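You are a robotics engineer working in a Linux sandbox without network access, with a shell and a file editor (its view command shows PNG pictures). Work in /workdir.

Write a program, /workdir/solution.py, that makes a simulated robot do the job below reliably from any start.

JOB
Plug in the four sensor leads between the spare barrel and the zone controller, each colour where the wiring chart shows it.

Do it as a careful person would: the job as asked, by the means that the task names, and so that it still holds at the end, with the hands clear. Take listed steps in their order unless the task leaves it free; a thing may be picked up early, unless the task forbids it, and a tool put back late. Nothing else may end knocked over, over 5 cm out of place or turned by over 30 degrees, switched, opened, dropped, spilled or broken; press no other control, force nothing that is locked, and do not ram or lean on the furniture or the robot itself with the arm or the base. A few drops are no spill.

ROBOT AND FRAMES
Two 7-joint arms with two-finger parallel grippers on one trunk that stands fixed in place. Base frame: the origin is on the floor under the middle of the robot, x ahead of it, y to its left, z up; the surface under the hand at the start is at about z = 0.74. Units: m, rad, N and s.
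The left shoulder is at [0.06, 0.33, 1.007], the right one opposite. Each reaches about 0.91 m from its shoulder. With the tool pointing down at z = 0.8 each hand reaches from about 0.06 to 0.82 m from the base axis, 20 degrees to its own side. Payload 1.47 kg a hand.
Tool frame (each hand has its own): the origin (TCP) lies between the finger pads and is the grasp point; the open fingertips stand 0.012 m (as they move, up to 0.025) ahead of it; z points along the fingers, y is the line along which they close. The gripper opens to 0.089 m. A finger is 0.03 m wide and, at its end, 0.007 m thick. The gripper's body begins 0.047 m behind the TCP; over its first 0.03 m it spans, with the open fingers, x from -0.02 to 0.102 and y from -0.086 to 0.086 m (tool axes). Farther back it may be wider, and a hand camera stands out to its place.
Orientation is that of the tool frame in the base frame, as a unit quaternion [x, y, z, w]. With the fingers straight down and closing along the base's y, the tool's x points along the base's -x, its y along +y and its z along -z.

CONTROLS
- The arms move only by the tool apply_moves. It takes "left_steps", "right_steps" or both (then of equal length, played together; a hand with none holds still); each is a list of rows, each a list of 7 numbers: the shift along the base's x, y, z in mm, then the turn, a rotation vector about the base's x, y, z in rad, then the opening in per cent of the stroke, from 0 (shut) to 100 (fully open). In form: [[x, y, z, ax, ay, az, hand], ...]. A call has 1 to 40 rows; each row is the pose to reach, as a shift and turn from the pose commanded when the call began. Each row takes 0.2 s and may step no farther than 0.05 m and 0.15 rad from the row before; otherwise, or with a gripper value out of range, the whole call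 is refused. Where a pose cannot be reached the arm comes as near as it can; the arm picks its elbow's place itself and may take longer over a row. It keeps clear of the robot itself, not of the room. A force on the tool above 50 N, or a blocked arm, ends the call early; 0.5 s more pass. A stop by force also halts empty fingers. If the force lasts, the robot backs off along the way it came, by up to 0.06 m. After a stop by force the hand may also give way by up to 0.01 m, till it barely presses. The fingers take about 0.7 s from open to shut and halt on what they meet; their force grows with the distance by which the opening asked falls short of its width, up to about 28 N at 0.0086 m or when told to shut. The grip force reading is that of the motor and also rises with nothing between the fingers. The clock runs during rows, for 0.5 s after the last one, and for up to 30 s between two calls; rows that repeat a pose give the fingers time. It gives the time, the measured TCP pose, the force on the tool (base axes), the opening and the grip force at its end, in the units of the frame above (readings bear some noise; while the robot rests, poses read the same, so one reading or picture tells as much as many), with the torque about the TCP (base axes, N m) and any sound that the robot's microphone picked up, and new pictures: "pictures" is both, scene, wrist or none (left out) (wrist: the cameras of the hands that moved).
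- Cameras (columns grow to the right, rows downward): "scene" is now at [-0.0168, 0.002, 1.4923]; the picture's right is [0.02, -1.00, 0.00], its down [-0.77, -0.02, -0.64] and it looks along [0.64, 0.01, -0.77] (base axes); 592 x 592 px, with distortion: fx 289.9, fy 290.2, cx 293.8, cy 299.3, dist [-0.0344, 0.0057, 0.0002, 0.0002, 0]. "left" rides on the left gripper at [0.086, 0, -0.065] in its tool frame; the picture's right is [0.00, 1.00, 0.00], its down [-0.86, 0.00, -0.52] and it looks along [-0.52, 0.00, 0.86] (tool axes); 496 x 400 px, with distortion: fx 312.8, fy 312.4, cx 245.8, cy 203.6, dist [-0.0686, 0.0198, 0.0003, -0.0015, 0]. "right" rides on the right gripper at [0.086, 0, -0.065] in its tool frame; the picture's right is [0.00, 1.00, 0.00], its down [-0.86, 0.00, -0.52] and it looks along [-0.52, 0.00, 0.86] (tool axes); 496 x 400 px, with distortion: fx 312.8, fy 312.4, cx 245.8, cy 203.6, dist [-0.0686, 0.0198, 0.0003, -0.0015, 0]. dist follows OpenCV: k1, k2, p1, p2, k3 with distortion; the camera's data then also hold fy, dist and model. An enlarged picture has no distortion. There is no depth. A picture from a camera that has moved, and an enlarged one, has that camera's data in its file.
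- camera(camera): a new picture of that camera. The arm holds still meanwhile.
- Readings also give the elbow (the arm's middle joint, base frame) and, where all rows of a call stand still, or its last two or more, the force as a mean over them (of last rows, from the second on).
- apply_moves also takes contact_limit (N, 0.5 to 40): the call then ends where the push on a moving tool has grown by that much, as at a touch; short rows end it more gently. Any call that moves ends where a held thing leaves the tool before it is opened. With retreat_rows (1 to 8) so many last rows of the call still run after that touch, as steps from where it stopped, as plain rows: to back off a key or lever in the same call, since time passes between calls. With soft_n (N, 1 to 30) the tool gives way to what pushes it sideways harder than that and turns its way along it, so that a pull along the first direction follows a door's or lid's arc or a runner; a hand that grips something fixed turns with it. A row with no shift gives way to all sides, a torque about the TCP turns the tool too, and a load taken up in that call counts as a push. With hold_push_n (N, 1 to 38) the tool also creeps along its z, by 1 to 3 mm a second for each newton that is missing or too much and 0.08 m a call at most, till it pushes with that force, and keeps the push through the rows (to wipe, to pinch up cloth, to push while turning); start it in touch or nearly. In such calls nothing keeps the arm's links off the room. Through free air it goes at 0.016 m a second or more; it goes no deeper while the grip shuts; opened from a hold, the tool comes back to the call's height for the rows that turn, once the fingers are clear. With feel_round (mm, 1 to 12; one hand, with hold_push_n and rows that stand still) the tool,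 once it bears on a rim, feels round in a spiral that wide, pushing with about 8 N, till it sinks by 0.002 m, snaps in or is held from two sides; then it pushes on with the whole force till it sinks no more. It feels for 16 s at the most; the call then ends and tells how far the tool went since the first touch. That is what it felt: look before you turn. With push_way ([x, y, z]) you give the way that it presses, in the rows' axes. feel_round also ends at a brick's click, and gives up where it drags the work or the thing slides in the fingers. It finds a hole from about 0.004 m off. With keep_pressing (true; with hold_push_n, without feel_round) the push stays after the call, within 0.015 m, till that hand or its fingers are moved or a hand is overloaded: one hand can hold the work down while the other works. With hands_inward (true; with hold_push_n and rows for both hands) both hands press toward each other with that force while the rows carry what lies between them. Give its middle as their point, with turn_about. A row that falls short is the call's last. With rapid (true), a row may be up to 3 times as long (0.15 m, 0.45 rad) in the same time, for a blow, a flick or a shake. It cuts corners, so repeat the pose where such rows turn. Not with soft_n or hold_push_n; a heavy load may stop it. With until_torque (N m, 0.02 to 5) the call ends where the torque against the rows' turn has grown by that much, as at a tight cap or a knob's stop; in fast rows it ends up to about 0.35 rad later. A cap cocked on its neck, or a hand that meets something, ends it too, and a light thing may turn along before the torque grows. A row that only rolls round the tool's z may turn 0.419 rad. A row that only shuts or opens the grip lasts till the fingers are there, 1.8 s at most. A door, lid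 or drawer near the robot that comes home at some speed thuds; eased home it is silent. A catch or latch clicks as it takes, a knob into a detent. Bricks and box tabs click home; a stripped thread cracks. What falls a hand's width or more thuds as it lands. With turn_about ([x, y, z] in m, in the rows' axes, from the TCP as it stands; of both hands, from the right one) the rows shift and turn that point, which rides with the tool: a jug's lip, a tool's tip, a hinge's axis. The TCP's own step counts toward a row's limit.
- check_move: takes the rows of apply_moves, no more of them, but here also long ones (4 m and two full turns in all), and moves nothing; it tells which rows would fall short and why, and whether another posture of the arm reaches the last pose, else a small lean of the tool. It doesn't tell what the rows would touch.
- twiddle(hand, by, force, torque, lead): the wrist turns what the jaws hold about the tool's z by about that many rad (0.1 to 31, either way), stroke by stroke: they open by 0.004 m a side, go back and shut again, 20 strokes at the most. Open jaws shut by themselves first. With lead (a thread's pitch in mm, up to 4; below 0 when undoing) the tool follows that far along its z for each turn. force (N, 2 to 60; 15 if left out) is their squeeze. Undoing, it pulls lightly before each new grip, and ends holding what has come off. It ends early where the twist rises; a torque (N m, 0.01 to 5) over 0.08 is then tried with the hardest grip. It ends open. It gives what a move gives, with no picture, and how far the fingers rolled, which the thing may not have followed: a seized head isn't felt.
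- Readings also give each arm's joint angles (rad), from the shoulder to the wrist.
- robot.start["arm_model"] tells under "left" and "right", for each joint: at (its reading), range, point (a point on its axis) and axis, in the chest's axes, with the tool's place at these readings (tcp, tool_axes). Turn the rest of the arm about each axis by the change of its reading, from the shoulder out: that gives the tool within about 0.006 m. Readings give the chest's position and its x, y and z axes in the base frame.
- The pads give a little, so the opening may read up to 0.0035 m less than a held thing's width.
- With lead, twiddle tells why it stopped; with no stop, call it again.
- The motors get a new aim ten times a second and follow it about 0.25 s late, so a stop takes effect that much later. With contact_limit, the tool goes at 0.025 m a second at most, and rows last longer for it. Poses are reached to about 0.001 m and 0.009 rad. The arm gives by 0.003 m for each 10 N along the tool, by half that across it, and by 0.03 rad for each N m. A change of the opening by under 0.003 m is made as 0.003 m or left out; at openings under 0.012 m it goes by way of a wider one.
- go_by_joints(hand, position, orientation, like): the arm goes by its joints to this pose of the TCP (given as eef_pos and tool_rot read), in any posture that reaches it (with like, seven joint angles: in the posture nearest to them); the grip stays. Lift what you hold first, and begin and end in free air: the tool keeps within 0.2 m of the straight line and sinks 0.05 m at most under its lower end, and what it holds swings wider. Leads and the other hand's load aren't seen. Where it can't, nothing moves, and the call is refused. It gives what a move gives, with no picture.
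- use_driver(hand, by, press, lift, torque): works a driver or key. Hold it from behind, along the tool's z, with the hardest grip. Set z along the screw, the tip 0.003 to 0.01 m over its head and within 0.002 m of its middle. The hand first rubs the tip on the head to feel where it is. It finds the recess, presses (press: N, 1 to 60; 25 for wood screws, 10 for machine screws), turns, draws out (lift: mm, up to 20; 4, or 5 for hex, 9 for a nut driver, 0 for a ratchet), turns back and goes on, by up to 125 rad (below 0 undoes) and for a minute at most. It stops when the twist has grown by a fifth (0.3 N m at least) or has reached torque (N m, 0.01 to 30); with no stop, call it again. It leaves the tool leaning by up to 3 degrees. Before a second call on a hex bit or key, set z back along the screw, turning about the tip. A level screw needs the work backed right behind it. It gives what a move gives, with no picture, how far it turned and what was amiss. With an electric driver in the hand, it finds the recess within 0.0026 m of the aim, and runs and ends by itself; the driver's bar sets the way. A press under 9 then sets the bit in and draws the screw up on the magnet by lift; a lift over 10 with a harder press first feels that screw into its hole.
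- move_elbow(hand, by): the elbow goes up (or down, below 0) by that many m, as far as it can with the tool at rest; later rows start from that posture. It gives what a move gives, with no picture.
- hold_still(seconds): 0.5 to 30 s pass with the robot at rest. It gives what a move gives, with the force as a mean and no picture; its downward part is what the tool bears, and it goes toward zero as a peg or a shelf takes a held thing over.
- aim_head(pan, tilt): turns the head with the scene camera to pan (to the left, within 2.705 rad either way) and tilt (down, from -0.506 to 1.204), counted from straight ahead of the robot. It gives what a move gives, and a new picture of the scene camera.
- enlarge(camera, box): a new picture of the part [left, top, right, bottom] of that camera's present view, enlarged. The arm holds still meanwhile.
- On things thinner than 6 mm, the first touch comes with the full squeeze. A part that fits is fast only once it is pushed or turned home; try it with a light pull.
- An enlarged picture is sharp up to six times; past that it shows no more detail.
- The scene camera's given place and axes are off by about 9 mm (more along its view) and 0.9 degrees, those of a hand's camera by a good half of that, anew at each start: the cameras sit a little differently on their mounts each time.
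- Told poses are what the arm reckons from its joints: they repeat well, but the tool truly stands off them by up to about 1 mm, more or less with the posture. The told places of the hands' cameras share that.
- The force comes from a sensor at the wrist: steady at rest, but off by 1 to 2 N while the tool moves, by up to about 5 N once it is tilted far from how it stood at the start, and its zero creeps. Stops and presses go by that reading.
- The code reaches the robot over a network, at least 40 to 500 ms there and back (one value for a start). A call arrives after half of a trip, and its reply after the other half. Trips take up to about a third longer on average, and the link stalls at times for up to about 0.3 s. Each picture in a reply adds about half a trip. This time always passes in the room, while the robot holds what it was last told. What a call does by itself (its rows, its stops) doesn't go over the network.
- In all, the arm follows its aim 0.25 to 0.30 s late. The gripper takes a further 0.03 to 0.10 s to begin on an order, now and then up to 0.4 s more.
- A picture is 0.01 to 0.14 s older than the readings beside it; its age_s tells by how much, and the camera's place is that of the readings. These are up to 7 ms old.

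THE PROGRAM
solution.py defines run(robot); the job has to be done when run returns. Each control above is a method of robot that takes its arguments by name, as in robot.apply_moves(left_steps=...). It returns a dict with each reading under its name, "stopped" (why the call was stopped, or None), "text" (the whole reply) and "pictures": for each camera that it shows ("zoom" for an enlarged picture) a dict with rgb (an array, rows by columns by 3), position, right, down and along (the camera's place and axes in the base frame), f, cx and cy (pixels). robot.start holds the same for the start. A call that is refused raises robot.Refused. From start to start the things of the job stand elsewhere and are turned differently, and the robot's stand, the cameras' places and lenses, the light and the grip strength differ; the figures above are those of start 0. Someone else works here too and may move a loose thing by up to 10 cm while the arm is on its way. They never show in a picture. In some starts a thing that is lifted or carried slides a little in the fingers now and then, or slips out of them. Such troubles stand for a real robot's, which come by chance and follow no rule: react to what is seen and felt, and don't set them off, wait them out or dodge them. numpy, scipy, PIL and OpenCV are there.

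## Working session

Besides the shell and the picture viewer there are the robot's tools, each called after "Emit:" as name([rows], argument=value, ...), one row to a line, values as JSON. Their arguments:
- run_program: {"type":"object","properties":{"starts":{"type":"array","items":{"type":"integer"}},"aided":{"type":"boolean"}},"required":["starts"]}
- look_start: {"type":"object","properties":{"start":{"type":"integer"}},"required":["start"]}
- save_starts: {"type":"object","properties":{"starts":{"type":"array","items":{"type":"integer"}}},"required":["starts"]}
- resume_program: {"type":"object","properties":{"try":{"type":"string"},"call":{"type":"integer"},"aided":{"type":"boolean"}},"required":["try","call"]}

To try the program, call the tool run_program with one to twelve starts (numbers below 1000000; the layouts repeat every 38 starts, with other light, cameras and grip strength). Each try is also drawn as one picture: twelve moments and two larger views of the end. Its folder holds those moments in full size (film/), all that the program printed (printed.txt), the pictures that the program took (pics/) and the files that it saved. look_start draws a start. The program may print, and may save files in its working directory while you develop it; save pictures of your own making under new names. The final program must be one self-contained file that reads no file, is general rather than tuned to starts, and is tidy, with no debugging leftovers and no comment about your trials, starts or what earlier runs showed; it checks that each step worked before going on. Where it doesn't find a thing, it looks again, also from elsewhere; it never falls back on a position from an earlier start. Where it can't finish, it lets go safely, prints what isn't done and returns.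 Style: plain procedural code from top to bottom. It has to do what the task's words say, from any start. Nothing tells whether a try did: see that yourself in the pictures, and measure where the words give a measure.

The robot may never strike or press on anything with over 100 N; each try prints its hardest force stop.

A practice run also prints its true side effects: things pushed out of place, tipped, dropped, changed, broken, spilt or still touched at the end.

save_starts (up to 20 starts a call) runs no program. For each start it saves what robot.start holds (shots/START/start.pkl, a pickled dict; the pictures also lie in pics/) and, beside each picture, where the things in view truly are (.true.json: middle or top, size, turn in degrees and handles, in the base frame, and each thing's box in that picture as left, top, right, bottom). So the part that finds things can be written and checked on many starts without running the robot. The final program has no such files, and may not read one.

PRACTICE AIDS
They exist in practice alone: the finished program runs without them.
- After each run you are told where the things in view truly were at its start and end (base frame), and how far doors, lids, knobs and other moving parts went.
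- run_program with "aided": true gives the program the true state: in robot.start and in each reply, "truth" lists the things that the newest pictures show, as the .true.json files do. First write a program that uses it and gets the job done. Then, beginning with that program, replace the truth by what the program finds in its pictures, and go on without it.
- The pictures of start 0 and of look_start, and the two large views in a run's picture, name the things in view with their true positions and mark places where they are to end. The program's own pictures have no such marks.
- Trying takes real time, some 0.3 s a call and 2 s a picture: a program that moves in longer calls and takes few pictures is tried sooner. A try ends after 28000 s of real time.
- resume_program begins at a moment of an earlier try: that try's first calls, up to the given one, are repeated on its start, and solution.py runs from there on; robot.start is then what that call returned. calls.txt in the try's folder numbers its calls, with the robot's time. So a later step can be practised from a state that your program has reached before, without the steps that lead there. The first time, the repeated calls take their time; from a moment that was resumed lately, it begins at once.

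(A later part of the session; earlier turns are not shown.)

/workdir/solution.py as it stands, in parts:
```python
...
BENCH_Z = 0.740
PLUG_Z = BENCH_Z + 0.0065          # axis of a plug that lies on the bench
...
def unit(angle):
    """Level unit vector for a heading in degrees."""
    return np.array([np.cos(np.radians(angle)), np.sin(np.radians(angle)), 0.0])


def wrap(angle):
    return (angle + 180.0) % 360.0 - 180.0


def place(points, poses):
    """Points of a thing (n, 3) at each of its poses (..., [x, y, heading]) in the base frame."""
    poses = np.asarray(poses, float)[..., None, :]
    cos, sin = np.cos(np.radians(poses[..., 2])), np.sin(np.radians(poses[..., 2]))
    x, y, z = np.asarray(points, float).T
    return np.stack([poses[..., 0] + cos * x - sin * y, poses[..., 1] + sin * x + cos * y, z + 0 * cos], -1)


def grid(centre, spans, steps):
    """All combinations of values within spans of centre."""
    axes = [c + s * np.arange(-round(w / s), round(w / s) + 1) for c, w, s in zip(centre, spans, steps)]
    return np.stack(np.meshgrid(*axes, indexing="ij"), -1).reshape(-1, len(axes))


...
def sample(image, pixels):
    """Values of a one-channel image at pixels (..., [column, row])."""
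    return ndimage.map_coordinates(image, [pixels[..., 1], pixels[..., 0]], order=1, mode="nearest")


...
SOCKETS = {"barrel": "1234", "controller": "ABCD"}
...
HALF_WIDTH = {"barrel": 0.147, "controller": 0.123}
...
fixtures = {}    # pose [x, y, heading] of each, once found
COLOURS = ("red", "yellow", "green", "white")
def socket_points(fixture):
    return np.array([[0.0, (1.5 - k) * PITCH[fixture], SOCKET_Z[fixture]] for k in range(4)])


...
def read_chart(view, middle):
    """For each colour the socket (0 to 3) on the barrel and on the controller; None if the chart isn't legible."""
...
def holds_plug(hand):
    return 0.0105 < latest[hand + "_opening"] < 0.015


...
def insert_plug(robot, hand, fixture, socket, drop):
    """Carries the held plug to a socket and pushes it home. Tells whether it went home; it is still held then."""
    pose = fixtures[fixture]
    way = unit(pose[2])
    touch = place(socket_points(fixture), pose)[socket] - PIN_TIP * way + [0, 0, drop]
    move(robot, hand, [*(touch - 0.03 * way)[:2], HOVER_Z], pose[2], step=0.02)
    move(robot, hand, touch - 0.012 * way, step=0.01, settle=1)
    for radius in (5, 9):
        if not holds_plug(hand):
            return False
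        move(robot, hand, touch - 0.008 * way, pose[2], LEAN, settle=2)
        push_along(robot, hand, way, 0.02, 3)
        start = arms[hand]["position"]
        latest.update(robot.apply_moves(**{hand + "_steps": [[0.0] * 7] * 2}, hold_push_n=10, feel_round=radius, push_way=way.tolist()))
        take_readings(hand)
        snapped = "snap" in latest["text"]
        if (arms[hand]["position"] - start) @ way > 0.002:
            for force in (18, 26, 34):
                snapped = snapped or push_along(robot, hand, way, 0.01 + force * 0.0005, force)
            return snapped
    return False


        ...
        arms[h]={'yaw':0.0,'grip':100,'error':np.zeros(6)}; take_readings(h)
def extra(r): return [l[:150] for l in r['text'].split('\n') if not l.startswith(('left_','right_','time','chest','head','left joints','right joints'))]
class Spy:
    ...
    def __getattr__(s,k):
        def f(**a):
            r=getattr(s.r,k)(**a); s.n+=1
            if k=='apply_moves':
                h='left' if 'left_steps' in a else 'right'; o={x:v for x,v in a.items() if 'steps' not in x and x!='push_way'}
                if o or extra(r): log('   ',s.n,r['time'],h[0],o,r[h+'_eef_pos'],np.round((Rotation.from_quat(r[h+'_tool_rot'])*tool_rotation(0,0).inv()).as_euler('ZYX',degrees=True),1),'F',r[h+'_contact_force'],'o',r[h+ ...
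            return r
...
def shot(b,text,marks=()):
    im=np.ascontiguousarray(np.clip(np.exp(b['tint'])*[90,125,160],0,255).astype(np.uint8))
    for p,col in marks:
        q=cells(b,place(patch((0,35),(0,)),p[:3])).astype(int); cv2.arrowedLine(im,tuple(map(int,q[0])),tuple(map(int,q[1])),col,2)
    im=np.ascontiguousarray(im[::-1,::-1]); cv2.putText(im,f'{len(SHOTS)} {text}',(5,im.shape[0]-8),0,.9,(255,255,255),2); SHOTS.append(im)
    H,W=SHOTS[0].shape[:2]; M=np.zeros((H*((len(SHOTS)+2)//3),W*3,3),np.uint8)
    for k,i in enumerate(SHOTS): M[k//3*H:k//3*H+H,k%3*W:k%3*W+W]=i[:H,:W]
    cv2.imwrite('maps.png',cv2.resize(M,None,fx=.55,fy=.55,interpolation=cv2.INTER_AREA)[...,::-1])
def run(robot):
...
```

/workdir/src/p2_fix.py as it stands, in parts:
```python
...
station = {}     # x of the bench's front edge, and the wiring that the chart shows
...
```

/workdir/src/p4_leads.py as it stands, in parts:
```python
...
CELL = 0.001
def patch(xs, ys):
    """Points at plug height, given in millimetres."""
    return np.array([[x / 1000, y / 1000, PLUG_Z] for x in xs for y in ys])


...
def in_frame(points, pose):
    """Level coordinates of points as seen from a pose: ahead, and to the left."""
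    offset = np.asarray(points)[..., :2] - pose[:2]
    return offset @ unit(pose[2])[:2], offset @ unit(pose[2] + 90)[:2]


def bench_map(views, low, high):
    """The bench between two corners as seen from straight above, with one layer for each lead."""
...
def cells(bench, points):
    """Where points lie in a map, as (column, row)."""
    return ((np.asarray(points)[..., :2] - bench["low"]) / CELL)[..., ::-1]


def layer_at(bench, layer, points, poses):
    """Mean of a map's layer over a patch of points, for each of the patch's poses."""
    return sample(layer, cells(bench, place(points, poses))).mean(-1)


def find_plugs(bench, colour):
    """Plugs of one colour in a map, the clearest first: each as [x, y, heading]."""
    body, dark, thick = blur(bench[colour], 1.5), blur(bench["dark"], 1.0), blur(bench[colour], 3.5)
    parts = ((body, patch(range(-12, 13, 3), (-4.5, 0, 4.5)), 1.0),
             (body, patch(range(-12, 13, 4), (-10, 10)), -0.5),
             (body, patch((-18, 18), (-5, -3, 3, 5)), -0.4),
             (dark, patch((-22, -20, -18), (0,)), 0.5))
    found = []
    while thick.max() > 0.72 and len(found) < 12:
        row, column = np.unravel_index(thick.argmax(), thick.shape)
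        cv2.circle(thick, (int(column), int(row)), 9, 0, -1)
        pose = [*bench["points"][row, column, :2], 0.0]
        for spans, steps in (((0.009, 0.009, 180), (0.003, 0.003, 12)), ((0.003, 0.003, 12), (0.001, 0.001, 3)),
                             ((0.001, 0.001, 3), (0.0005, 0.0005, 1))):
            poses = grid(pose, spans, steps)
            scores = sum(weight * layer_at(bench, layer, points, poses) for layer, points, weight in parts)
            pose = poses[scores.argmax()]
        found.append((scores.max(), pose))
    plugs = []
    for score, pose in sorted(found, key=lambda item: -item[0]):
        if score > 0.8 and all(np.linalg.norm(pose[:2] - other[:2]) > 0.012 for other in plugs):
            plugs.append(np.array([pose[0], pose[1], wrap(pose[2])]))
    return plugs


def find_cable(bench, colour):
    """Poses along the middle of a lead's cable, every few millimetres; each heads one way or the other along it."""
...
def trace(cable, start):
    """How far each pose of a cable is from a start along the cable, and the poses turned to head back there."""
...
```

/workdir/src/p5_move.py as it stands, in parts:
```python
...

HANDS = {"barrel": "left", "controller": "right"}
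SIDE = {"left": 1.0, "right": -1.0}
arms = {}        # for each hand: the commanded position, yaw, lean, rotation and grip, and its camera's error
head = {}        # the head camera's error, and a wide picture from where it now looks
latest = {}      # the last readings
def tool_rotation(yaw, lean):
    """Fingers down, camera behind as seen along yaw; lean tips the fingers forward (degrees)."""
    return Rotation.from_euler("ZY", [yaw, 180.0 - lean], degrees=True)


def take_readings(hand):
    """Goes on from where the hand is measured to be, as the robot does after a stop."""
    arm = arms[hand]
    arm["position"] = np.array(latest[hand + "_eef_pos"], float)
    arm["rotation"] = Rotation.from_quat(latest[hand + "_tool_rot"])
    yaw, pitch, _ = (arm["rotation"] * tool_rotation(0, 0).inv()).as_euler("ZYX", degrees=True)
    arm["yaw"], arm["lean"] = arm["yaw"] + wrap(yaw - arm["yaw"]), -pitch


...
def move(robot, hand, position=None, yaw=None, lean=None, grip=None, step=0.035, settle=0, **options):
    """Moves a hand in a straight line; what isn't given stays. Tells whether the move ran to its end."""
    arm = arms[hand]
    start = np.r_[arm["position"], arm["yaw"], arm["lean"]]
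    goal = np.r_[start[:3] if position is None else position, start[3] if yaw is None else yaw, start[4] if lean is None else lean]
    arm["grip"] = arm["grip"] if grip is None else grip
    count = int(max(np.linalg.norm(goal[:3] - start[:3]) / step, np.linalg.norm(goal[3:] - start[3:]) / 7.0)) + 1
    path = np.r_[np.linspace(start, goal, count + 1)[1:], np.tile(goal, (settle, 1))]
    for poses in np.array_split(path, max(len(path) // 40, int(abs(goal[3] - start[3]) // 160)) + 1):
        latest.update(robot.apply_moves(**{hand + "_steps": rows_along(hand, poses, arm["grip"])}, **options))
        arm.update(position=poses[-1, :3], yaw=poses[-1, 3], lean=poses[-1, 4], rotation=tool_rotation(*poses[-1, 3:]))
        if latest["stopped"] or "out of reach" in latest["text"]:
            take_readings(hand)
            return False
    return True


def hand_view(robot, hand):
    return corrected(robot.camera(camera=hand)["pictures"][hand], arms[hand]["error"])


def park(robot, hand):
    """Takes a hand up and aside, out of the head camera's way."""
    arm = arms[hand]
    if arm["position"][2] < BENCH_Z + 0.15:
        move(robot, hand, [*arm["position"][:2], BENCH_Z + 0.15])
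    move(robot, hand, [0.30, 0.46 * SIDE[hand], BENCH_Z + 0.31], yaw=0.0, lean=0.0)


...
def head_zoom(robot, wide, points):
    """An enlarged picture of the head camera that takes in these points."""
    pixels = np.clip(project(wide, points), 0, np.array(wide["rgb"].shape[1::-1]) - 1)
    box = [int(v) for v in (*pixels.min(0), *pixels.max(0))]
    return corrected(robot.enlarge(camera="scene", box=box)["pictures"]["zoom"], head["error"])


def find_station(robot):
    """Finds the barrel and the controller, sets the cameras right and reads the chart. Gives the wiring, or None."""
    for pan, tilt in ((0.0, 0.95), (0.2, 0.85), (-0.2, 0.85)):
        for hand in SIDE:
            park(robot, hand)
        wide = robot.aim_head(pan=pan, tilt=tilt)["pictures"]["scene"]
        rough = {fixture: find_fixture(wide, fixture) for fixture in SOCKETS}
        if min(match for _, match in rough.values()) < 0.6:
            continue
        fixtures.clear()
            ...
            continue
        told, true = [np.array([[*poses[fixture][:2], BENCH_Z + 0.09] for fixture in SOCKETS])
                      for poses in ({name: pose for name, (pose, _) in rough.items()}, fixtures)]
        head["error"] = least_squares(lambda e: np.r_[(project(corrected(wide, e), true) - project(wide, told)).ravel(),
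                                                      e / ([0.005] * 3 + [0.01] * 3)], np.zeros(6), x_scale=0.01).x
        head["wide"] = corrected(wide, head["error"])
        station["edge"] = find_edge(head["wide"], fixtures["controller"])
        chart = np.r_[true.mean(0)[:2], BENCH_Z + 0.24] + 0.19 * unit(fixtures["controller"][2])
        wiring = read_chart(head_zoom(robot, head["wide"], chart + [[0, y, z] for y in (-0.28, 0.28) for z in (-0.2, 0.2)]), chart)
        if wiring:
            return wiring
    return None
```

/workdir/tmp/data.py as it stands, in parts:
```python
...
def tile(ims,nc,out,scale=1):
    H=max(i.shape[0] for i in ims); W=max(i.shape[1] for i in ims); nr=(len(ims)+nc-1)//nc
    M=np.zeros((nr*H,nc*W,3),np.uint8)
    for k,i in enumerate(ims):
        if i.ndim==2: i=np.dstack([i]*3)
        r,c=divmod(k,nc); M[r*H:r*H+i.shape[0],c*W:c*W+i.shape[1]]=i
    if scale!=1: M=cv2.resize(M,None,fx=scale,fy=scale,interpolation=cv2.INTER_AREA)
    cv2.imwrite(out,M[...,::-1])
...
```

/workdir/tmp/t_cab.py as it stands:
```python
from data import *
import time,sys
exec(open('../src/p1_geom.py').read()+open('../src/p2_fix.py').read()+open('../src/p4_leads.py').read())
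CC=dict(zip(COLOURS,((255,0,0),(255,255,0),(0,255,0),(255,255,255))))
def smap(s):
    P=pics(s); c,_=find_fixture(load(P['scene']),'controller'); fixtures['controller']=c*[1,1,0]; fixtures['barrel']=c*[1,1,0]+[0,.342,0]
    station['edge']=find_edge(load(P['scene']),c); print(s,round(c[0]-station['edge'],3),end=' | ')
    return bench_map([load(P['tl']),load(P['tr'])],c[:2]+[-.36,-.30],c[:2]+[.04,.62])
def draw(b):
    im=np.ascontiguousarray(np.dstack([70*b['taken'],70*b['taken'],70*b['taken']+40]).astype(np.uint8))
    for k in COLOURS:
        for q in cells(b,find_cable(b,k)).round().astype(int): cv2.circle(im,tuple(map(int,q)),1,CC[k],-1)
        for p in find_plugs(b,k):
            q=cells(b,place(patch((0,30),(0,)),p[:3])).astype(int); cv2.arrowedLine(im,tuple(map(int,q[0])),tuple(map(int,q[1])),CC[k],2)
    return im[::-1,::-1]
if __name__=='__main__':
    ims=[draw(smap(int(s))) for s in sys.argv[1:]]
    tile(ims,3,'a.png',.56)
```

```bash
cd /workdir; cat > src/p6_act.py <<'E'
# ---------------------------------------------------------------- taking, laying down and plugging in
# A grasp is the pose [x, y, heading] of the TCP, on a "plug" or on a "cable".

LEAN = {"plug": 6.0, "cable": 0.0}                             # keeps the gripper's body off the controller
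GRIP_Z = {"plug": BENCH_Z + 0.027, "cable": BENCH_Z + 0.0255}  # fingertips just clear of the bench
WIDTHS = {"plug": (0.0105, 0.015), "cable": (0.0008, 0.006)}   # openings that mean it is held
BESIDE = {"plug": 11, "cable": 7}                              # from here to 20 mm aside the fingers need room
GRIP_BACK = 0.012                  # from the middle of a plug's body back to the TCP
CORD_BACK = 0.025                  # and back to where its cable begins
PIN_TIP = 0.039                    # from the TCP to the tip of the pin
HOVER_Z = BENCH_Z + 0.11
GAP = 25                           # opening for taking and letting go, per cent
REACH = 0.68
HAND_OUTLINE = np.array([[x, side * y, 0] for side in (1, -1) for x, y in
                         ((0.027, 0.02), (0.02, 0.062), (-0.03, 0.062), (-0.07, 0.05), (-0.11, 0.035))])


def shifted(poses, ahead):
    """Poses moved along their headings."""
    turn = np.radians(poses[..., 2])
    return poses + np.stack([ahead * np.cos(turn), ahead * np.sin(turn), 0 * turn], -1)


def bearing(start, end):
    return np.degrees(np.arctan2(end[..., 1] - start[..., 1], end[..., 0] - start[..., 0]))


def distance(start, end):
    return np.linalg.norm(end[..., :2] - start[..., :2], axis=-1)


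def shoulder(hand):
    return np.array([0.06, 0.33 * SIDE[hand]])


def wrist_yaw(hand, poses):
    """Each pose's heading as the one yaw, of those a full turn apart, that this wrist reaches there."""
    middle = bearing(shoulder(hand), poses) + 175.0 * SIDE[hand]
    return middle + wrap(poses[..., 2] - middle)


def fits(hand, poses, spare=0.0):
    """Whether the hand reaches down to the bench at each pose and stays clear of the fixtures."""
    able = distance(shoulder(hand), shifted(poses, -0.02)) < REACH - spare
    for fixture, pose in fixtures.items():
        ahead, left = in_frame(place(HAND_OUTLINE, poses), pose)
        able = able & ~((ahead > -0.003 - spare) & (abs(left) < HALF_WIDTH[fixture] + 0.04)).any(-1)
    return able


def hindrance(bench, hand, part, poses):
    """A cost for each grasp: the share of the fingers' room that is taken; infinite where the hand doesn't fit."""
    aside = np.linspace(BESIDE[part], 20, 5)
    taken = layer_at(bench, bench["taken"], patch(range(-15, 19, 3), np.r_[aside, -aside]), poses)
    return np.where(fits(hand, poses), taken, np.inf)


def holds(hand, part):
    return WIDTHS[part][0] < latest[hand + "_opening"] < WIDTHS[part][1]


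def carry(robot, hand, position, yaw=None):
    """A move that ends if the hand meets something or the lead catches."""
    return move(robot, hand, position, yaw, step=0.02, contact_limit=6)


def lower(robot, hand, spot, height):
    """Brings the fingers gently down to the bench. Tells whether they got there."""
    if carry(robot, hand, [*spot[:2], height + 0.02]):
        move(robot, hand, [*spot[:2], height], step=0.0015, settle=1, contact_limit=3)
    return latest[hand + "_eef_pos"][2] < height + 0.003


def let_go(robot, hand):
    """Opens the fingers a little and lifts the hand straight off."""
    move(robot, hand, grip=GAP)
    move(robot, hand, [*arms[hand]["position"][:2], max(HOVER_Z, arms[hand]["position"][2] + 0.03)], step=0.015)


def look_closely(robot, hand, colour, part, grasp):
    """Hovers over a grasp and finds it anew with the hand's camera. Gives the grasp as seen, or None."""
    yaw = wrist_yaw(hand, grasp)
    for _ in range(3):
        if not move(robot, hand, [*grasp[:2], HOVER_Z], yaw, LEAN[part], GAP, settle=3):
            return None
        bench = bench_map([hand_view(robot, hand)], grasp[:2] - 0.09, grasp[:2] + 0.09)
        if part == "plug":
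            seen = shifted(find_plugs(bench, colour), -GRIP_BACK)
        else:
            seen = np.concatenate([find_cable(bench, colour) + [0, 0, flip] for flip in (0, 180)])
        off, turn = distance(grasp, seen), wrap(seen[:, 2] - grasp[2])
        cost = np.where((off < 0.04) & (abs(turn) < 45), off + abs(turn) / 2000 + 0.5 * hindrance(bench, hand, part, seen), np.inf)
        if not np.any(cost < 0.1):
            return None
        best = cost.argmin()
        grasp, yaw = seen[best], yaw + turn[best]
        if off[best] < 0.012 and abs(turn[best]) < 12:
            break
    return grasp if move(robot, hand, [*grasp[:2], HOVER_Z], yaw) else None


def take(robot, hand, colour, part, grasp):
    """Grips a lead's plug or cable and lifts it. Gives the place where it was gripped, or None."""
    grasp = look_closely(robot, hand, colour, part, grasp)
    if grasp is None:
        return None
    if lower(robot, hand, grasp, GRIP_Z[part]):
        move(robot, hand, grip=0)
        gripped = np.r_[grasp[:2], latest[hand + "_eef_pos"][2], arms[hand]["yaw"]]
        if holds(hand, part) and carry(robot, hand, [*grasp[:2], HOVER_Z]) and holds(hand, part):
            return gripped
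        lower(robot, hand, grasp, GRIP_Z[part] + 0.003)
    let_go(robot, hand)
    return None


def lay_down(robot, hand, part, spot, yaw):
    """Lays what the hand holds on the bench, drawing it back a little so that it lies straight."""
    if arms[hand]["position"][2] < HOVER_Z - 0.005:
        carry(robot, hand, [*arms[hand]["position"][:2], HOVER_Z])
    if not carry(robot, hand, [*spot[:2], HOVER_Z], yaw):
        spot = arms[hand]["position"]
    lower(robot, hand, spot, GRIP_Z[part] + 0.003)
    let_go(robot, hand)


def push(robot, hand, way, length, force):
    """Goes slowly along a way till the push has grown by force. Tells whether a snap was heard."""
    move(robot, hand, arms[hand]["position"] + length * way, step=0.00101, contact_limit=force)
    return "snap" in latest["text"]


def plug_in(robot, hand, fixture, socket, gripped):
    """Carries the held plug to a socket and pushes it home. Tells whether it went home; it is still held then."""
    pose = fixtures[fixture]
    way = unit(pose[2])
    touch = place(socket_points(fixture), pose)[socket] - PIN_TIP * way + [0, 0, gripped[2] - PLUG_Z]
    if not (carry(robot, hand, [*(touch - 0.03 * way)[:2], HOVER_Z], pose[2]) and holds(hand, "plug")
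            and carry(robot, hand, touch - 0.012 * way)):
        return False
    for radius in (0, 5, 9):
        move(robot, hand, touch - 0.008 * way, pose[2], LEAN["plug"], step=0.003, settle=2)
        if not holds(hand, "plug"):
            return False
        if radius:
            push(robot, hand, way, 0.02, 3)
            latest.update(robot.apply_moves(**{hand + "_steps": [[0.0] * 7] * 2}, hold_push_n=10, feel_round=radius, push_way=way.tolist()))
            take_readings(hand)
            if "snap" in latest["text"]:
                return True
        for force in (12, 20, 28, 35):
            if push(robot, hand, way, 0.03, force):
                return True
            if (arms[hand]["position"] - touch) @ way < 0.0055:
                break
    move(robot, hand, touch - 0.02 * way, pose[2], LEAN["plug"], step=0.003)
    return False


E
cat > src/p7_plan.py <<'E'
# ---------------------------------------------------------------- deciding what to do next
# Costs are in metres of travel, or what is taken to be as bad.

CABLE_LENGTH = 0.50
plugged = set()      # (colour, fixture) for each plug that is home
setbacks = []        # (hand, grasp) for each grasp that led to nothing


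def survey(robot):
    """Takes the hands out of the way and maps the bench with the head camera."""
    for hand in SIDE:
        park(robot, hand)
    face = max(pose[0] for pose in fixtures.values())
    low, high = (station["edge"] - 0.03, fixtures["controller"][1] - 0.30), (face + 0.05, fixtures["barrel"][1] + 0.27)
    halves = np.linspace(low[1], high[1], 3)
    views = [head_zoom(robot, head["wide"], [[x, y, PLUG_Z] for x in (low[0], high[0]) for y in (a - 0.01, b + 0.01)])
             for a, b in zip(halves, halves[1:])]
    return bench_map(views, low, high)


def seated_pose(colour, fixture):
    """Pose of a lead's plug when it is home in a fixture."""
    pose = fixtures[fixture]
    return shifted(np.r_[place(socket_points(fixture), pose)[station["wiring"][colour][fixture], :2], pose[2]], -0.013)


def grasp_cost(bench, hand, part, poses):
    cost = 4 * np.maximum(hindrance(bench, hand, part, poses) - 0.01, 0)
    for tried_hand, tried in setbacks:
        cost = cost + 0.15 * (tried_hand == hand) * (distance(tried, poses) < 0.02) * (abs(wrap(tried[2] - poses[..., 2])) < 30)
    return cost


def makes_loop(fixture, plugs, other):
    """Whether the cable ends in a loop if these plugs go to a fixture and the other plug to the other one."""
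    at_barrel, at_controller = (plugs, other) if fixture == "barrel" else (other, plugs)
    chord = bearing(at_barrel, at_controller)
    turning = wrap(chord - at_barrel[..., 2] - 180) + wrap(at_controller[..., 2] - chord)
    return abs(turning + wrist_yaw("left", at_barrel) - wrist_yaw("right", at_controller) - 180) > 180


def pairing_cost(fixture, plugs, other, first):
    """What speaks against these plugs going to a fixture: a loop, or a long turn that throws the loose end about."""
    if other is None:
        return 0.0
    long_turn = abs(wrist_yaw(HANDS[fixture], plugs)) > 190
    return LOOP_COST * makes_loop(fixture, plugs, other) + TURN_COST * first * long_turn


LOOP_COST, TURN_COST = 0.6, 0.3


def plan_shift(bench, colour, end, fixture, other, first):
    """The best way to move a lead's end by its cable to where a fixture's hand can take it: (cost, hand, grasp, release)."""
    lengths, cable = trace(find_cable(bench, colour), shifted(end, -CORD_BACK))
    if not len(cable):
        return np.inf, None, None, None
    staying = bench["taken"].copy()
    for cell in cells(bench, cable[lengths < 0.15]):
        cv2.circle(staying, (int(cell[0]), int(cell[1])), 6, 0, -1)
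    room = cv2.distanceTransform(np.uint8(staying < 0.5), cv2.DIST_L2, 3) * CELL
    middle = (fixtures["barrel"] + fixtures["controller"]) / 2
    spots = grid([(middle[0] + station["edge"]) / 2, middle[1], 0], (0.12, 0.3, 180), (0.015, 0.015, 15))
    spots = spots[fits(HANDS[fixture], shifted(spots, -GRIP_BACK), 0.025)]
    clear = sample(room, cells(bench, place(patch((-25, -10, 10), (0,)), spots))).min(-1)
    spot_cost = (10 * np.maximum(0.05 - clear, 0) + 4 * np.maximum(station["edge"] + 0.07 - spots[:, 0], 0)
                 + distance(end, spots) + pairing_cost(fixture, spots, other, first))
    best = np.inf, None, None, None
    for hand in SIDE:
        for flip in (0, 180):
            grasps = cable + [0, 0, flip]
            cost = np.where(lengths > 0.018, 2 * lengths + grasp_cost(bench, hand, "cable", grasps), np.inf)
            grasp, length = grasps[cost.argmin()], lengths[cost.argmin()]
            releases = shifted(spots, -CORD_BACK - length) + [0, 0, flip]
            turn = abs(wrist_yaw(hand, releases) - wrist_yaw(hand, grasp))
            dragged = max(length - 0.07, 0) * abs(wrap(bearing(spots, end) - spots[:, 2])) / 20
            total = cost.min() + spot_cost + turn / 600 + dragged + hindrance(bench, hand, "cable", releases)
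            total[(releases[:, 0] < station["edge"] + 0.025) | (abs(releases[:, 1] - middle[1]) > 0.34)] = np.inf
            if not first:
                total[distance(shifted(other, -CORD_BACK), releases) > CABLE_LENGTH - length - 0.07] = np.inf
            if total.min() < best[0]:
                best = total.min(), hand, grasp, releases[total.argmin()]
    return best


def loose_ends(bench, colour, home):
    """A lead's loose plugs; if none is in sight, the far end of what shows of its cable, as if a plug lay there."""
    plugs = find_plugs(bench, colour)[:2 - len(home)]
    cable = find_cable(bench, colour)
    if len(plugs) or len(cable) < 10:
        return plugs, True
    start = shifted(seated_pose(colour, home[0]), -CORD_BACK) if home else cable[distance(np.median(cable, 0), cable).argmin()]
    lengths, cable = trace(cable, start)
    return shifted(cable[[np.where(lengths < 0.9, lengths, 0).argmax()]] + [0, 0, 180], CORD_BACK), False


def advance(robot, bench, colour):
    """Does the one thing that best brings a lead on: plugs an end in, or moves it to where it can be taken."""
    home = [fixture for fixture in SOCKETS if (colour, fixture) in plugged]
    ends, are_plugs = loose_ends(bench, colour, home)
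    options = []
    for index, end in enumerate(ends):
        other = seated_pose(colour, home[0]) if home else ends[1 - index] if len(ends) == 2 else None
        for fixture in SOCKETS:
            if fixture in home:
                continue
            hand, grasp = HANDS[fixture], shifted(end, -GRIP_BACK)
            if are_plugs:
                cost = 3 * grasp_cost(bench, hand, "plug", grasp) + pairing_cost(fixture, end, other, not home)
                options.append((cost, hand, grasp, None, fixture))
            cost, *shift = plan_shift(bench, colour, end, fixture, other, not home)
            options.append((cost + 0.3, *shift, fixture))
    if not options:
        return
    cost, hand, grasp, release, fixture = min(options, key=lambda option: option[0])
    note(bench, colour, options, cost, hand, grasp, release, fixture)
    if cost == np.inf:
        return
    gripped = take(robot, hand, colour, "plug" if release is None else "cable", grasp)
    if gripped is None:
        setbacks.append((hand, grasp))
    elif release is not None:
        lay_down(robot, hand, "cable", release, wrist_yaw(hand, release))
    elif plug_in(robot, hand, fixture, station["wiring"][colour][fixture], gripped):
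        plugged.add((colour, fixture))
        let_go(robot, hand)
    else:
        lay_down(robot, hand, "plug", gripped, gripped[3])


def next_lead(bench, waiting):
    """The lead to go on with: one that is half done, else the one that will hang over least of the others."""
    def covers(colour):
        left, right = [seated_pose(colour, fixture) for fixture in SOCKETS]
        x, y = np.concatenate([np.zeros((0, 3))] + [cables[other] for other in waiting if other != colour]).T[:2]
        return np.sum((x > left[0] - 0.13) & (y < left[1]) & (y > right[1]))

    cables = {colour: find_cable(bench, colour) for colour in waiting}
    return min(waiting, key=lambda colour: (not any((colour, fixture) in plugged for fixture in SOCKETS), covers(colour)))


def run(robot):
    latest.update(robot.start)
    head["error"] = np.zeros(6)
    for hand in SIDE:
        arms[hand] = {"yaw": 0.0, "grip": 100, "error": np.zeros(6)}
        take_readings(hand)
    if not find_station(robot):
        print("Not done: the barrel, the controller or the wiring chart wasn't found; no lead is plugged in.")
        return
    for _ in range(STEPS):
        bench = survey(robot)
        waiting = [colour for colour in COLOURS if any((colour, fixture) not in plugged for fixture in SOCKETS)]
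        if not waiting:
            break
        advance(robot, bench, next_lead(bench, waiting))


STEPS = 18
E
python - <<'E'
s=open('src/p5_move.py').read()
s=s.replace('''        wiring = read_chart(''','''        station["wiring"] = read_chart(''').replace('''        if wiring:
            return wiring
    return None''','''        if station["wiring"]:
            return True
    return False''').replace("Gives the wiring, or None.","Tells whether all that worked.")
s=s.replace('''    if arm["position"][2] < BENCH_Z + 0.15:
        move(robot, hand, [*arm["position"][:2], BENCH_Z + 0.15])
    move(robot, hand, [0.30, 0.46 * SIDE[hand], BENCH_Z + 0.31], yaw=0.0, lean=0.0)
''','''    spot = np.array([0.30, 0.46 * SIDE[hand], BENCH_Z + 0.31])
    if np.linalg.norm(arm["position"] - spot) < 0.005:
        return
    if arm["position"][2] < BENCH_Z + 0.15:
        move(robot, hand, [arm["position"][0] - 0.03, arm["position"][1], BENCH_Z + 0.15])
    arrived = move(robot, hand, spot, yaw=0.0, lean=0.0)
    joints = np.array(latest[hand + "_joint angles"])
    usual = arm.setdefault("parked", joints)
    if not arrived or abs(joints - usual).max() > 0.25:
        if arm["position"][2] < spot[2] - 0.03:
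            move(robot, hand, [*(0.7 * arm["position"][:2] + 0.3 * spot[:2]), spot[2]])
        latest.update(robot.go_by_joints(hand=hand, position=spot.tolist(), orientation=tool_rotation(0, 0).as_quat().tolist(),
                                         like=usual.tolist()))
        arm["yaw"] = 0.0
        take_readings(hand)
''')
open('src/p5_move.py','w').write(s)
s=open('src/p4_leads.py').read()
s=s.replace('''            plugs.append(np.array([pose[0], pose[1], wrap(pose[2])]))
    return plugs''','''            plugs.append(pose)
    return np.array(plugs).reshape(-1, 3)''')
open('src/p4_leads.py','w').write(s)
E
cat > src/dev_a.py <<'E'
import pickle
LOG=open('log.txt','w')
def log(*a): print(*a,file=LOG,flush=True)
def extra(r):
    out=[]
    for l in r['text'].split('\n'):
        if l.startswith(('left_','right_','time','chest','head','left joints','right joints')): continue
        out.append('STOP'+l[10:17] if 'changed by as much as was asked' in l else l[:170])
    return out
class Spy:
    def __init__(s,r): s.r=r; s.start=r.start; s.Refused=r.Refused; s.n=0
    def __getattr__(s,k):
        def f(**a):
            r=getattr(s.r,k)(**a); s.n+=1; NC[0]=s.n
            if k=='go_by_joints': log('   ',s.n,'by joints',a['hand'],extra(r))
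            if k=='apply_moves':
                h='left' if 'left_steps' in a else 'right'; o=' '.join(f'{x[:4]}{v}' for x,v in a.items() if 'steps' not in x and x!='push_way')
                if extra(r) or a[h+'_steps'][-1][6]==0 and not o: log('   ',s.n,h[0],o,r[h+'_eef_pos'],np.round((Rotation.from_quat(r[h+'_tool_rot'])*tool_rotation(0,0).inv()).as_euler('ZYX',degrees=True),1),'o',r[h+'_opening'],*extra(r))
            return r
        return f
SHOTS=[]; NC=[0]; EV=[]
def shot(b,text,marks=()):
    im=np.ascontiguousarray(np.clip(np.exp(b['tint'])*[90,125,160],0,255).astype(np.uint8))
    for p,col in marks:
        q=cells(b,place(patch((0,35),(0,)),p[:3])).astype(int); cv2.arrowedLine(im,tuple(map(int,q[0])),tuple(map(int,q[1])),col,3)
    im=np.ascontiguousarray(im[::-1,::-1][20:,40:-40]); cv2.putText(im,f'{len(SHOTS)} {text}',(5,im.shape[0]-6),0,.9,(255,255,255),2); SHOTS.append(im)
    H,W=SHOTS[0].shape[:2]; M=np.zeros((H*((len(SHOTS)+3)//4),W*4,3),np.uint8)
    for k,i in enumerate(SHOTS): M[k//4*H:k//4*H+H,k%4*W:k%4*W+W]=i[:H,:W]
    cv2.imwrite('maps.png',cv2.resize(M,None,fx=.45,fy=.45,interpolation=cv2.INTER_AREA)[...,::-1])
def note(bench,colour,options,cost,hand,grasp,release,fixture):
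    log(len(SHOTS),'call',NC[0],colour,fixture,hand,'shift' if release is not None else 'insert',None if grasp is None else grasp.round(3),None if release is None else release.round(3),[('S' if o[3] is not None else 'I')+o[4][0]+'%.2f'%o[0] for o in options])
    EV.append(colour[0]+('S' if release is not None else 'I'))
    shot(bench,f'{colour} {fixture[:4]} {hand}',[(p,c) for p,c in ((grasp,(255,0,255)),(release,(0,255,255))) if p is not None])
def spy_on(name,tag):
    f=globals()[name]
    def g(*a,**k):
        r=f(*a,**k)
        if r is None or r is False: log('  FAILED',name); EV.append(tag)
        return r
    globals()[name]=g
spy_on('look_closely','(look)'); spy_on('take','(take)'); spy_on('plug_in','(plug)')
_run=run
def run(robot):
    robot=Spy(robot); _run(robot); log(fixtures,station)
    shot(survey(robot),'end'); print(len(plugged),' '.join(EV),latest['time'])
E
cat > build.sh <<'E'
cd /workdir/src; cat p?_*.py dev_a.py $1 > ../solution.py
E
chmod +x build.sh; ./build.sh
cd tmp; cat > t_plan.py <<'E'
from t_cab import *
exec(open('../src/p5_move.py').read()+open('../src/p6_act.py').read()+open('../src/p7_plan.py').read())
station['wiring']={'red': {'barrel': 0, 'controller': 1}, 'yellow': {'barrel': 1, 'controller': 0}, 'green': {'barrel': 2, 'controller': 3}, 'white': {'barrel': 3, 'controller': 2}}
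ims=[]
def note(bench,colour,options,cost,hand,grasp,release,fixture):
    print(colour,hand,[('S' if o[3] is not None else 'I')+o[4][0]+'%.2f'%o[0] for o in options])
    for p,col in ((grasp,(255,0,255)),(release,(0,255,255))):
        if p is not None:
            q=cells(b,place(patch((0,35),(0,)),p[:3])).astype(int); cv2.arrowedLine(im,tuple(map(int,q[0])),tuple(map(int,q[1])),col,3)
def take(*a): return None
for s in sys.argv[1:]:
    b=smap(int(s)); im=np.ascontiguousarray(np.clip(np.exp(b['tint'])*[90,125,160],0,255).astype(np.uint8))
    t=time.time(); print(next_lead(b,COLOURS))
    for k in ('white','green'): setbacks.clear(); advance(None,b,k)
    ims.append(im[::-1,::-1])
print(time.time()-t)
tile(ims,4,'a.png',.42)
E
python t_plan.py 0 1 2 3 5 6 7 9 10 11 14 15 17 18 21 22
```

```text
0 0.332 | white
white left ['Ib0.60', 'Sb0.51', 'Ic0.30', 'Sc0.64', 'Ib0.00', 'Sb0.46', 'Ic0.90', 'Sc0.63']
green left ['Ibinf', 'Sb1.72', 'Icinf', 'Sc2.08', 'Ibinf', 'Ibinf', 'Icinf', 'Icinf']
1 0.334 | white
white right ['Ibinf', 'Sb0.84', 'Icinf', 'Sc0.77', 'Ibinf', 'Sb1.48', 'Icinf', 'Sc1.13']
green right ['Ib0.30', 'Sb0.48', 'Ic0.60', 'Sc0.48', 'Ib0.90', 'Sb0.49', 'Ic0.00', 'Sc0.45']
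2 0.324 | white
white right ['Ibinf', 'Sb0.47', 'Ic0.30', 'Sc0.56', 'Ibinf', 'Sb0.72', 'Icinf', 'Sc0.79']
green right ['Ib0.30', 'Sb0.51', 'Ic0.60', 'Sc0.45', 'Ib0.90', 'Sb0.51', 'Ic0.00', 'Sc0.42']
3 0.32 | white
white left ['Ib0.60', 'Sb0.49', 'Ic0.30', 'Sc0.52', 'Ib0.00', 'Sb1.29', 'Ic0.90', 'Sc1.18']
green left ['Ib0.30', 'Sb0.56', 'Icinf', 'Sc0.61', 'Ibinf', 'Sb1.29', 'Icinf', 'Sc1.31']
5 0.338 | white
white right ['Ibinf', 'Sb0.54', 'Icinf', 'Sc0.55', 'Ibinf', 'Sb0.83', 'Icinf', 'Sc0.83']
green left ['Ib0.30', 'Sb0.55', 'Icinf', 'Sc0.47', 'Ib0.90', 'Sb0.55', 'Icinf', 'Sc0.44']
6 0.334 | green
white left ['Ib0.60', 'Sb0.45', 'Ic0.90', 'Sc0.43', 'Ib0.60', 'Sb0.46', 'Ic0.60', 'Sc0.48']
green left ['Ib0.30', 'Sb0.54', 'Ic0.60', 'Sc0.54', 'Ibinf', 'Sb0.66', 'Icinf', 'Sc0.66']
7 0.326 | green
white left ['Ib1.21', 'Sb1.29', 'Ic0.91', 'Sc0.98', 'Ib0.00', 'Sb0.46', 'Ic0.90', 'Sc0.51']
green left ['Ibinf', 'Ibinf', 'Icinf', 'Icinf', 'Ibinf', 'Ibinf', 'Icinf', 'Icinf']
9 0.324 | white
white left ['Ibinf', 'Sb0.67', 'Icinf', 'Sc0.73', 'Ibinf', 'Sb0.87', 'Icinf', 'Sc0.87']
green left ['Ib0.30', 'Sb0.53', 'Ic0.60', 'Sc0.49', 'Ibinf', 'Sb0.75', 'Icinf', 'Sc0.74']
10 0.326 | white
white right ['Ibinf', 'Sb0.55', 'Ic0.30', 'Sc0.56', 'Ibinf', 'Sb1.61', 'Icinf', 'Sc1.16']
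green right ['Ib0.30', 'Sb0.51', 'Ic0.60', 'Sc0.46', 'Ib0.90', 'Sb0.57', 'Ic0.00', 'Sc0.43']
11 0.312 | white
white right ['Ibinf', 'Sb3.64', 'Icinf', 'Sc3.45', 'Ibinf', 'Sb1.34', 'Icinf', 'Sc1.53']
green right ['Ib0.30', 'Sb0.53', 'Ic0.60', 'Sc0.46', 'Ib0.90', 'Sb0.54', 'Ic0.00', 'Sc0.44']
14 0.328 | white
white right ['Ib0.60', 'Sb0.56', 'Ic0.30', 'Sc0.56', 'Ibinf', 'Sb0.50', 'Icinf', 'Sc0.60']
green left ['Ib0.30', 'Sb0.58', 'Icinf', 'Sc0.65', 'Ibinf', 'Sb1.23', 'Icinf', 'Sc1.26']
15 0.324 | white
white left ['Ibinf', 'Sb0.63', 'Icinf', 'Sc0.63', 'Ibinf', 'Sb1.17', 'Icinf', 'Sc1.19']
green left ['Ib0.30', 'Sb0.60', 'Ic0.60', 'Sc0.53', 'Ibinf', 'Sb1.06', 'Icinf', 'Sc1.06']
17 0.34 | white
white left ['Ib0.60', 'Sb0.46', 'Ic0.90', 'Sc0.45', 'Ib0.60', 'Sb0.45', 'Ic0.60', 'Sc0.49']
green right ['Ib0.30', 'Sb0.57', 'Ic0.60', 'Sc0.57', 'Ib0.90', 'Sb0.50', 'Ic0.00', 'Sc0.56']
18 0.344 | white
white right ['Ibinf', 'Sb0.86', 'Icinf', 'Sc0.86', 'Ibinf', 'Sb2.02', 'Icinf', 'Sc1.26']
green left ['Ib0.30', 'Sb0.54', 'Ic0.60', 'Sc0.49', 'Ibinf', 'Sb1.19', 'Icinf', 'Sc1.51']
21 0.324 | white
white left ['Ib0.00', 'Sb0.41', 'Ic0.90', 'Sc0.45', 'Ib0.60', 'Sb0.46', 'Ic0.30', 'Sc0.51']
green left ['Ib0.30', 'Sb0.53', 'Icinf', 'Sc0.71', 'Ib0.90', 'Sb0.63', 'Icinf', 'Sc0.86']
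22 0.338 | white
white right ['Ibinf', 'Sb0.64', 'Ic0.34', 'Sc0.60', 'Ibinf', 'Sb0.65', 'Ic0.90', 'Sc0.54']
green left ['Ib0.30', 'Sb0.49', 'Ic0.60', 'Sc0.49', 'Ibinf', 'Sb0.76', 'Icinf', 'Sc0.76']
2.780306339263916
```

View /workdir/tmp/a.png

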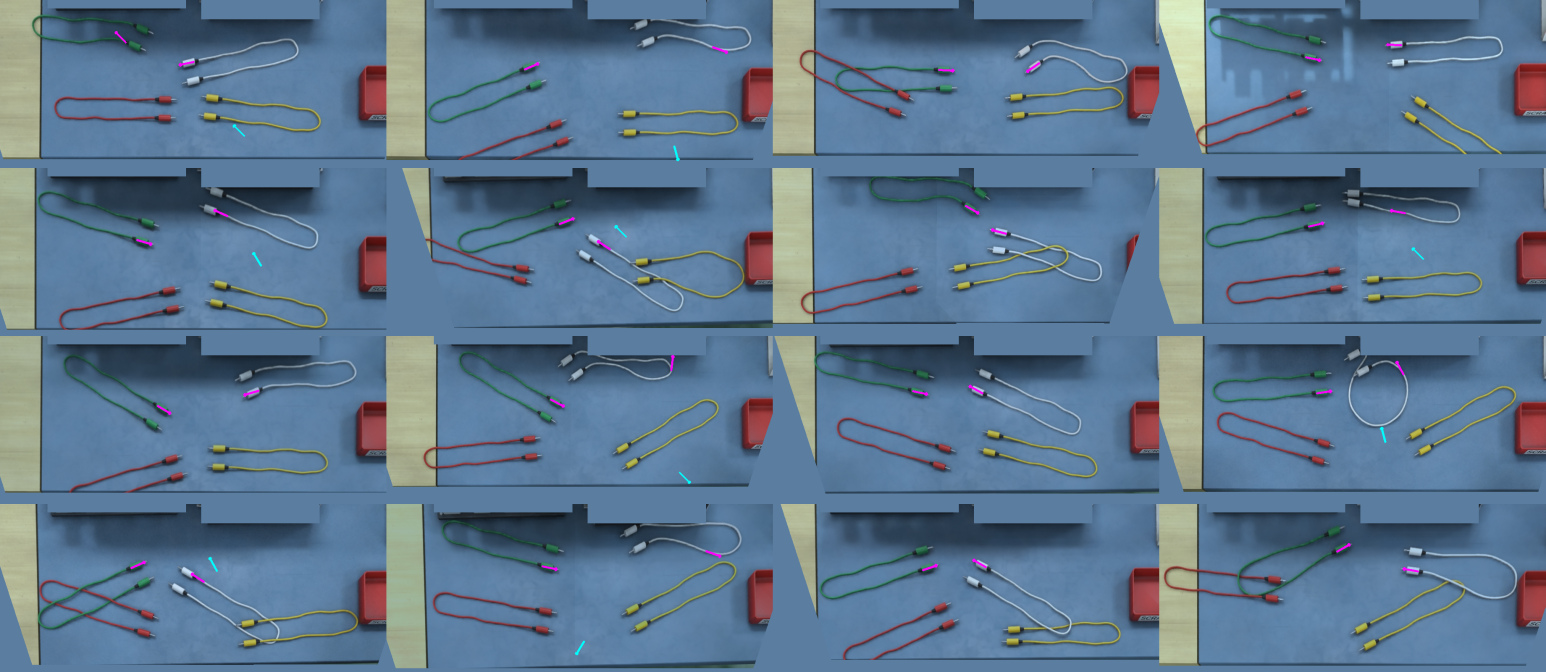

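Emit:
run_program(starts=[14,19,5,2], aided=true)

```text
start 14: the program ran to its end; ended at 802 s after 325 calls; force stops 6, the hardest at 62 N; side effects: none; picture: runs/014_start14/film.png
truly, at the start (base frame, m): red sensor lead middle [0.36, 0.262, 0.743]; red sensor plug middle [0.294, 0.128, 0.746], turned 103.0 degrees; red sensor plug middle [0.335, 0.114, 0.746], turned 159.0 degrees; yellow sensor lead middle [0.311, -0.136, 0.743]; yellow sensor plug middle [0.326, 0.012, 0.746], turned 162.0 degrees; yellow sensor plug middle [0.369, 0.002, 0.746], turned 161.0 degrees; green sensor lead middle [0.529, 0.315, 0.743]; green sensor plug middle [0.471, 0.178, 0.746], turned -9.0 degrees; green sensor plug middle [0.513, 0.165, 0.746], turned 35.0 degrees; white sensor lead middle [0.432, -0.105, 0.743]; white sensor plug middle [0.474, 0.038, 0.746], turned 144.0 degrees; white sensor plug middle [0.513, 0.019, 0.746], turned -9.0 degrees; red scrap tray middle [0.375, -0.382, 0.755], turned -90.0 degrees
truly, at the end (base frame, m): red sensor lead middle [0.36, 0.262, 0.743]; red sensor plug middle [0.294, 0.128, 0.746], turned 103.0 degrees; red sensor plug middle [0.335, 0.114, 0.746], turned 159.0 degrees; yellow sensor lead middle [0.311, -0.136, 0.743]; yellow sensor plug middle [0.326, 0.012, 0.746], turned 162.0 degrees; yellow sensor plug middle [0.369, 0.002, 0.746], turned 161.0 degrees; green sensor lead middle [0.529, 0.315, 0.743]; green sensor plug middle [0.471, 0.178, 0.746], turned -9.0 degrees; green sensor plug middle [0.513, 0.165, 0.746], turned 35.0 degrees; white sensor lead middle [0.521, -0.114, 0.749]; white sensor plug middle [0.548, -0.125, 0.778], turned 89.0 degrees; white sensor plug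 middle [0.525, 0.053, 0.747], turned -11.0 degrees; brass die middle [0.41, -0.567, 0.848], turned -90.0 degrees; knurled die nut middle [0.41, -0.567, 0.811], turned -90.0 degrees; red scrap tray middle [0.375, -0.382, 0.755], turned -90.0 degrees; die head leaflet middle [0.599, -0.607, 0.873], turned -90.0 degrees
1 wI (plug) wS wI (look) (take) wI (plug) wI (plug) wI wS (take) wS (take) wS (take) wS (take) wS (take) wS (take) wS (take) wS (take) wS (take) wS (take) wS (take) wS (take) 802.1

start 19: the program ran to its end; ended at 2309 s after 710 calls; force stops 38, the hardest at 59 N; side effects: none; picture: runs/014_start19/film.png
truly, at the start (base frame, m): red sensor lead middle [0.323, 0.195, 0.743]; red sensor plug middle [0.25, 0.064, 0.746], turned 100.0 degrees; red sensor plug middle [0.291, 0.049, 0.746], turned 156.0 degrees; yellow sensor lead middle [0.239, -0.177, 0.743]; yellow sensor plug middle [0.244, -0.029, 0.746], turned 166.0 degrees; yellow sensor plug middle [0.287, -0.036, 0.746], turned 165.0 degrees; green sensor lead middle [0.468, 0.297, 0.743]; green sensor plug middle [0.429, 0.161, 0.746], turned 121.0 degrees; green sensor plug middle [0.47, 0.145, 0.746], turned 79.0 degrees; white sensor lead middle [0.384, -0.239, 0.743]; white sensor plug middle [0.349, -0.095, 0.746], turned 174.0 degrees; white sensor plug middle [0.393, -0.09, 0.746], turned 21.0 degrees
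truly, at the end (base frame, m): red sensor lead middle [0.322, 0.195, 0.743]; red sensor plug middle [0.25, 0.064, 0.746], turned 67.0 degrees; red sensor plug middle [0.277, 0.054, 0.746], turned 149.0 degrees; yellow sensor lead middle [0.239, -0.178, 0.743]; yellow sensor plug middle [0.244, -0.029, 0.746], turned 164.0 degrees; yellow sensor plug middle [0.281, -0.037, 0.746], turned 134.0 degrees; green sensor lead middle [0.468, 0.297, 0.743]; green sensor plug middle [0.429, 0.161, 0.746], turned 121.0 degrees; green sensor plug middle [0.47, 0.145, 0.746], turned 79.0 degrees; white sensor lead middle [0.451, -0.003, 0.753]; white sensor plug middle [0.326, 0.049, 0.746], turned -91.0 degrees; white sensor plug middle [0.498, 0.094, 0.802], turned 87.0 degrees; brass die middle [0.36, -0.617, 0.848], turned -90.0 degrees; knurled die nut middle [0.36, -0.617, 0.811], turned -90.0 degrees; red scrap tray middle [0.325, -0.432, 0.755], turned -90.0 degrees; red tape gun middle [0.389, 0.662, 0.769], turned 5.0 degrees
1 wI wS wS wI (plug) wI (plug) wI (plug) wI (plug) wI (plug) wI (plug) wI (plug) wI (plug) wI (plug) wI (plug) wI (plug) wI (plug) wI (plug) wI (plug) wI (plug) 2308.4

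start 5: the program ran to its end; ended at 160 s after 95 calls; force stops 0; side effects: none; picture: runs/014_start5/film.png
truly, at the start (base frame, m): red sensor lead middle [0.371, 0.204, 0.743]; red sensor plug middle [0.378, 0.055, 0.746], turned 151.0 degrees; red sensor plug middle [0.421, 0.063, 0.746], turned -172.0 degrees; yellow sensor lead middle [0.381, -0.192, 0.743]; yellow sensor plug middle [0.392, -0.043, 0.746], turned 164.0 degrees; yellow sensor plug middle [0.435, -0.052, 0.746], turned 163.0 degrees; green sensor lead middle [0.601, 0.259, 0.743]; green sensor plug middle [0.534, 0.125, 0.746], turned 150.0 degrees; green sensor plug middle [0.576, 0.112, 0.746], turned 4.0 degrees; white sensor lead middle [0.578, -0.175, 0.743]; white sensor plug middle [0.609, -0.029, 0.746], turned 149.0 degrees; white sensor plug middle [0.65, -0.044, 0.746], turned -4.0 degrees
truly, at the end (base frame, m): red sensor lead middle [0.371, 0.204, 0.743]; red sensor plug middle [0.378, 0.055, 0.746], turned 151.0 degrees; red sensor plug middle [0.421, 0.063, 0.746], turned -172.0 degrees; yellow sensor lead middle [0.381, -0.192, 0.743]; yellow sensor plug middle [0.392, -0.043, 0.746], turned 164.0 degrees; yellow sensor plug middle [0.435, -0.052, 0.746], turned 163.0 degrees; green sensor lead middle [0.601, 0.259, 0.743]; green sensor plug middle [0.534, 0.125, 0.746], turned 150.0 degrees; green sensor plug middle [0.576, 0.112, 0.746], turned 4.0 degrees; white sensor lead middle [0.647, -0.19, 0.755]; white sensor plug middle [0.648, -0.176, 0.778], turned -32.0 degrees; white sensor plug middle [0.653, -0.03, 0.746], turned -179.0 degrees; brass die middle [0.51, -0.616, 0.848], turned -90.0 degrees; red scrap tray middle [0.475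, -0.431, 0.755], turned -90.0 degrees; knurled die nut middle [0.51, -0.616, 0.811], turned -90.0 degrees; red tape gun middle [0.539, 0.662, 0.769], turned 5.0 degrees
1 wS wI wS (take) wI wI wI wI wI wI wI wI wI wI wI wI wI wI wI 145.8

start 2: the program ran to its end; ended at 237 s after 115 calls; force stops 0; side effects: none; picture: runs/014_start2/film.png
truly, at the start (base frame, m): red sensor lead middle [0.465, 0.255, 0.744]; red sensor plug middle [0.381, 0.132, 0.746], turned 156.0 degrees; red sensor plug middle [0.421, 0.112, 0.746], turned 148.0 degrees; yellow sensor lead middle [0.413, -0.303, 0.743]; yellow sensor plug middle [0.375, -0.158, 0.746], turned -177.0 degrees; yellow sensor plug middle [0.419, -0.154, 0.746], turned -178.0 degrees; green sensor lead middle [0.463, 0.161, 0.743]; green sensor plug middle [0.439, 0.011, 0.746], turned 166.0 degrees; green sensor plug middle [0.483, 0.016, 0.746], turned 3.0 degrees; white sensor lead middle [0.513, -0.319, 0.743]; white sensor plug middle [0.492, -0.198, 0.746], turned -153.0 degrees; white sensor plug middle [0.528, -0.173, 0.746], turned 49.0 degrees; red scrap tray middle [0.425, -0.482, 0.755], turned -90.0 degrees
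truly, at the end (base frame, m): red sensor lead middle [0.465, 0.255, 0.744]; red sensor plug middle [0.381, 0.132, 0.746], turned 156.0 degrees; red sensor plug middle [0.421, 0.112, 0.746], turned 148.0 degrees; yellow sensor lead middle [0.413, -0.303, 0.743]; yellow sensor plug middle [0.375, -0.158, 0.746], turned -177.0 degrees; yellow sensor plug middle [0.419, -0.154, 0.746], turned 179.0 degrees; green sensor lead middle [0.463, 0.161, 0.743]; green sensor plug middle [0.439, 0.011, 0.746], turned 166.0 degrees; green sensor plug middle [0.483, 0.016, 0.746], turned 3.0 degrees; white sensor lead middle [0.507, -0.303, 0.761]; white sensor plug middle [0.598, -0.226, 0.778], turned 91.0 degrees; white sensor plug middle [0.595, -0.194, 0.749], turned 149.0 degrees; red scrap tray middle [0.425, -0.482, 0.755], turned -90.0 degrees; brass die middle [0.46, -0.667, 0.848], turned -90.0 degrees; knurled die nut middle [0.46, -0.667, 0.811], turned -90.0 degrees; red tape gun middle [0.489, 0.612, 0.769], turned 5.0 degrees
1 wI wS (look) (take) wS (look) (take) wS (look) (take) wS (take) wS (look) (take) wS wI wI wI wI wI wI wI wI wI wI wI 220.7
```

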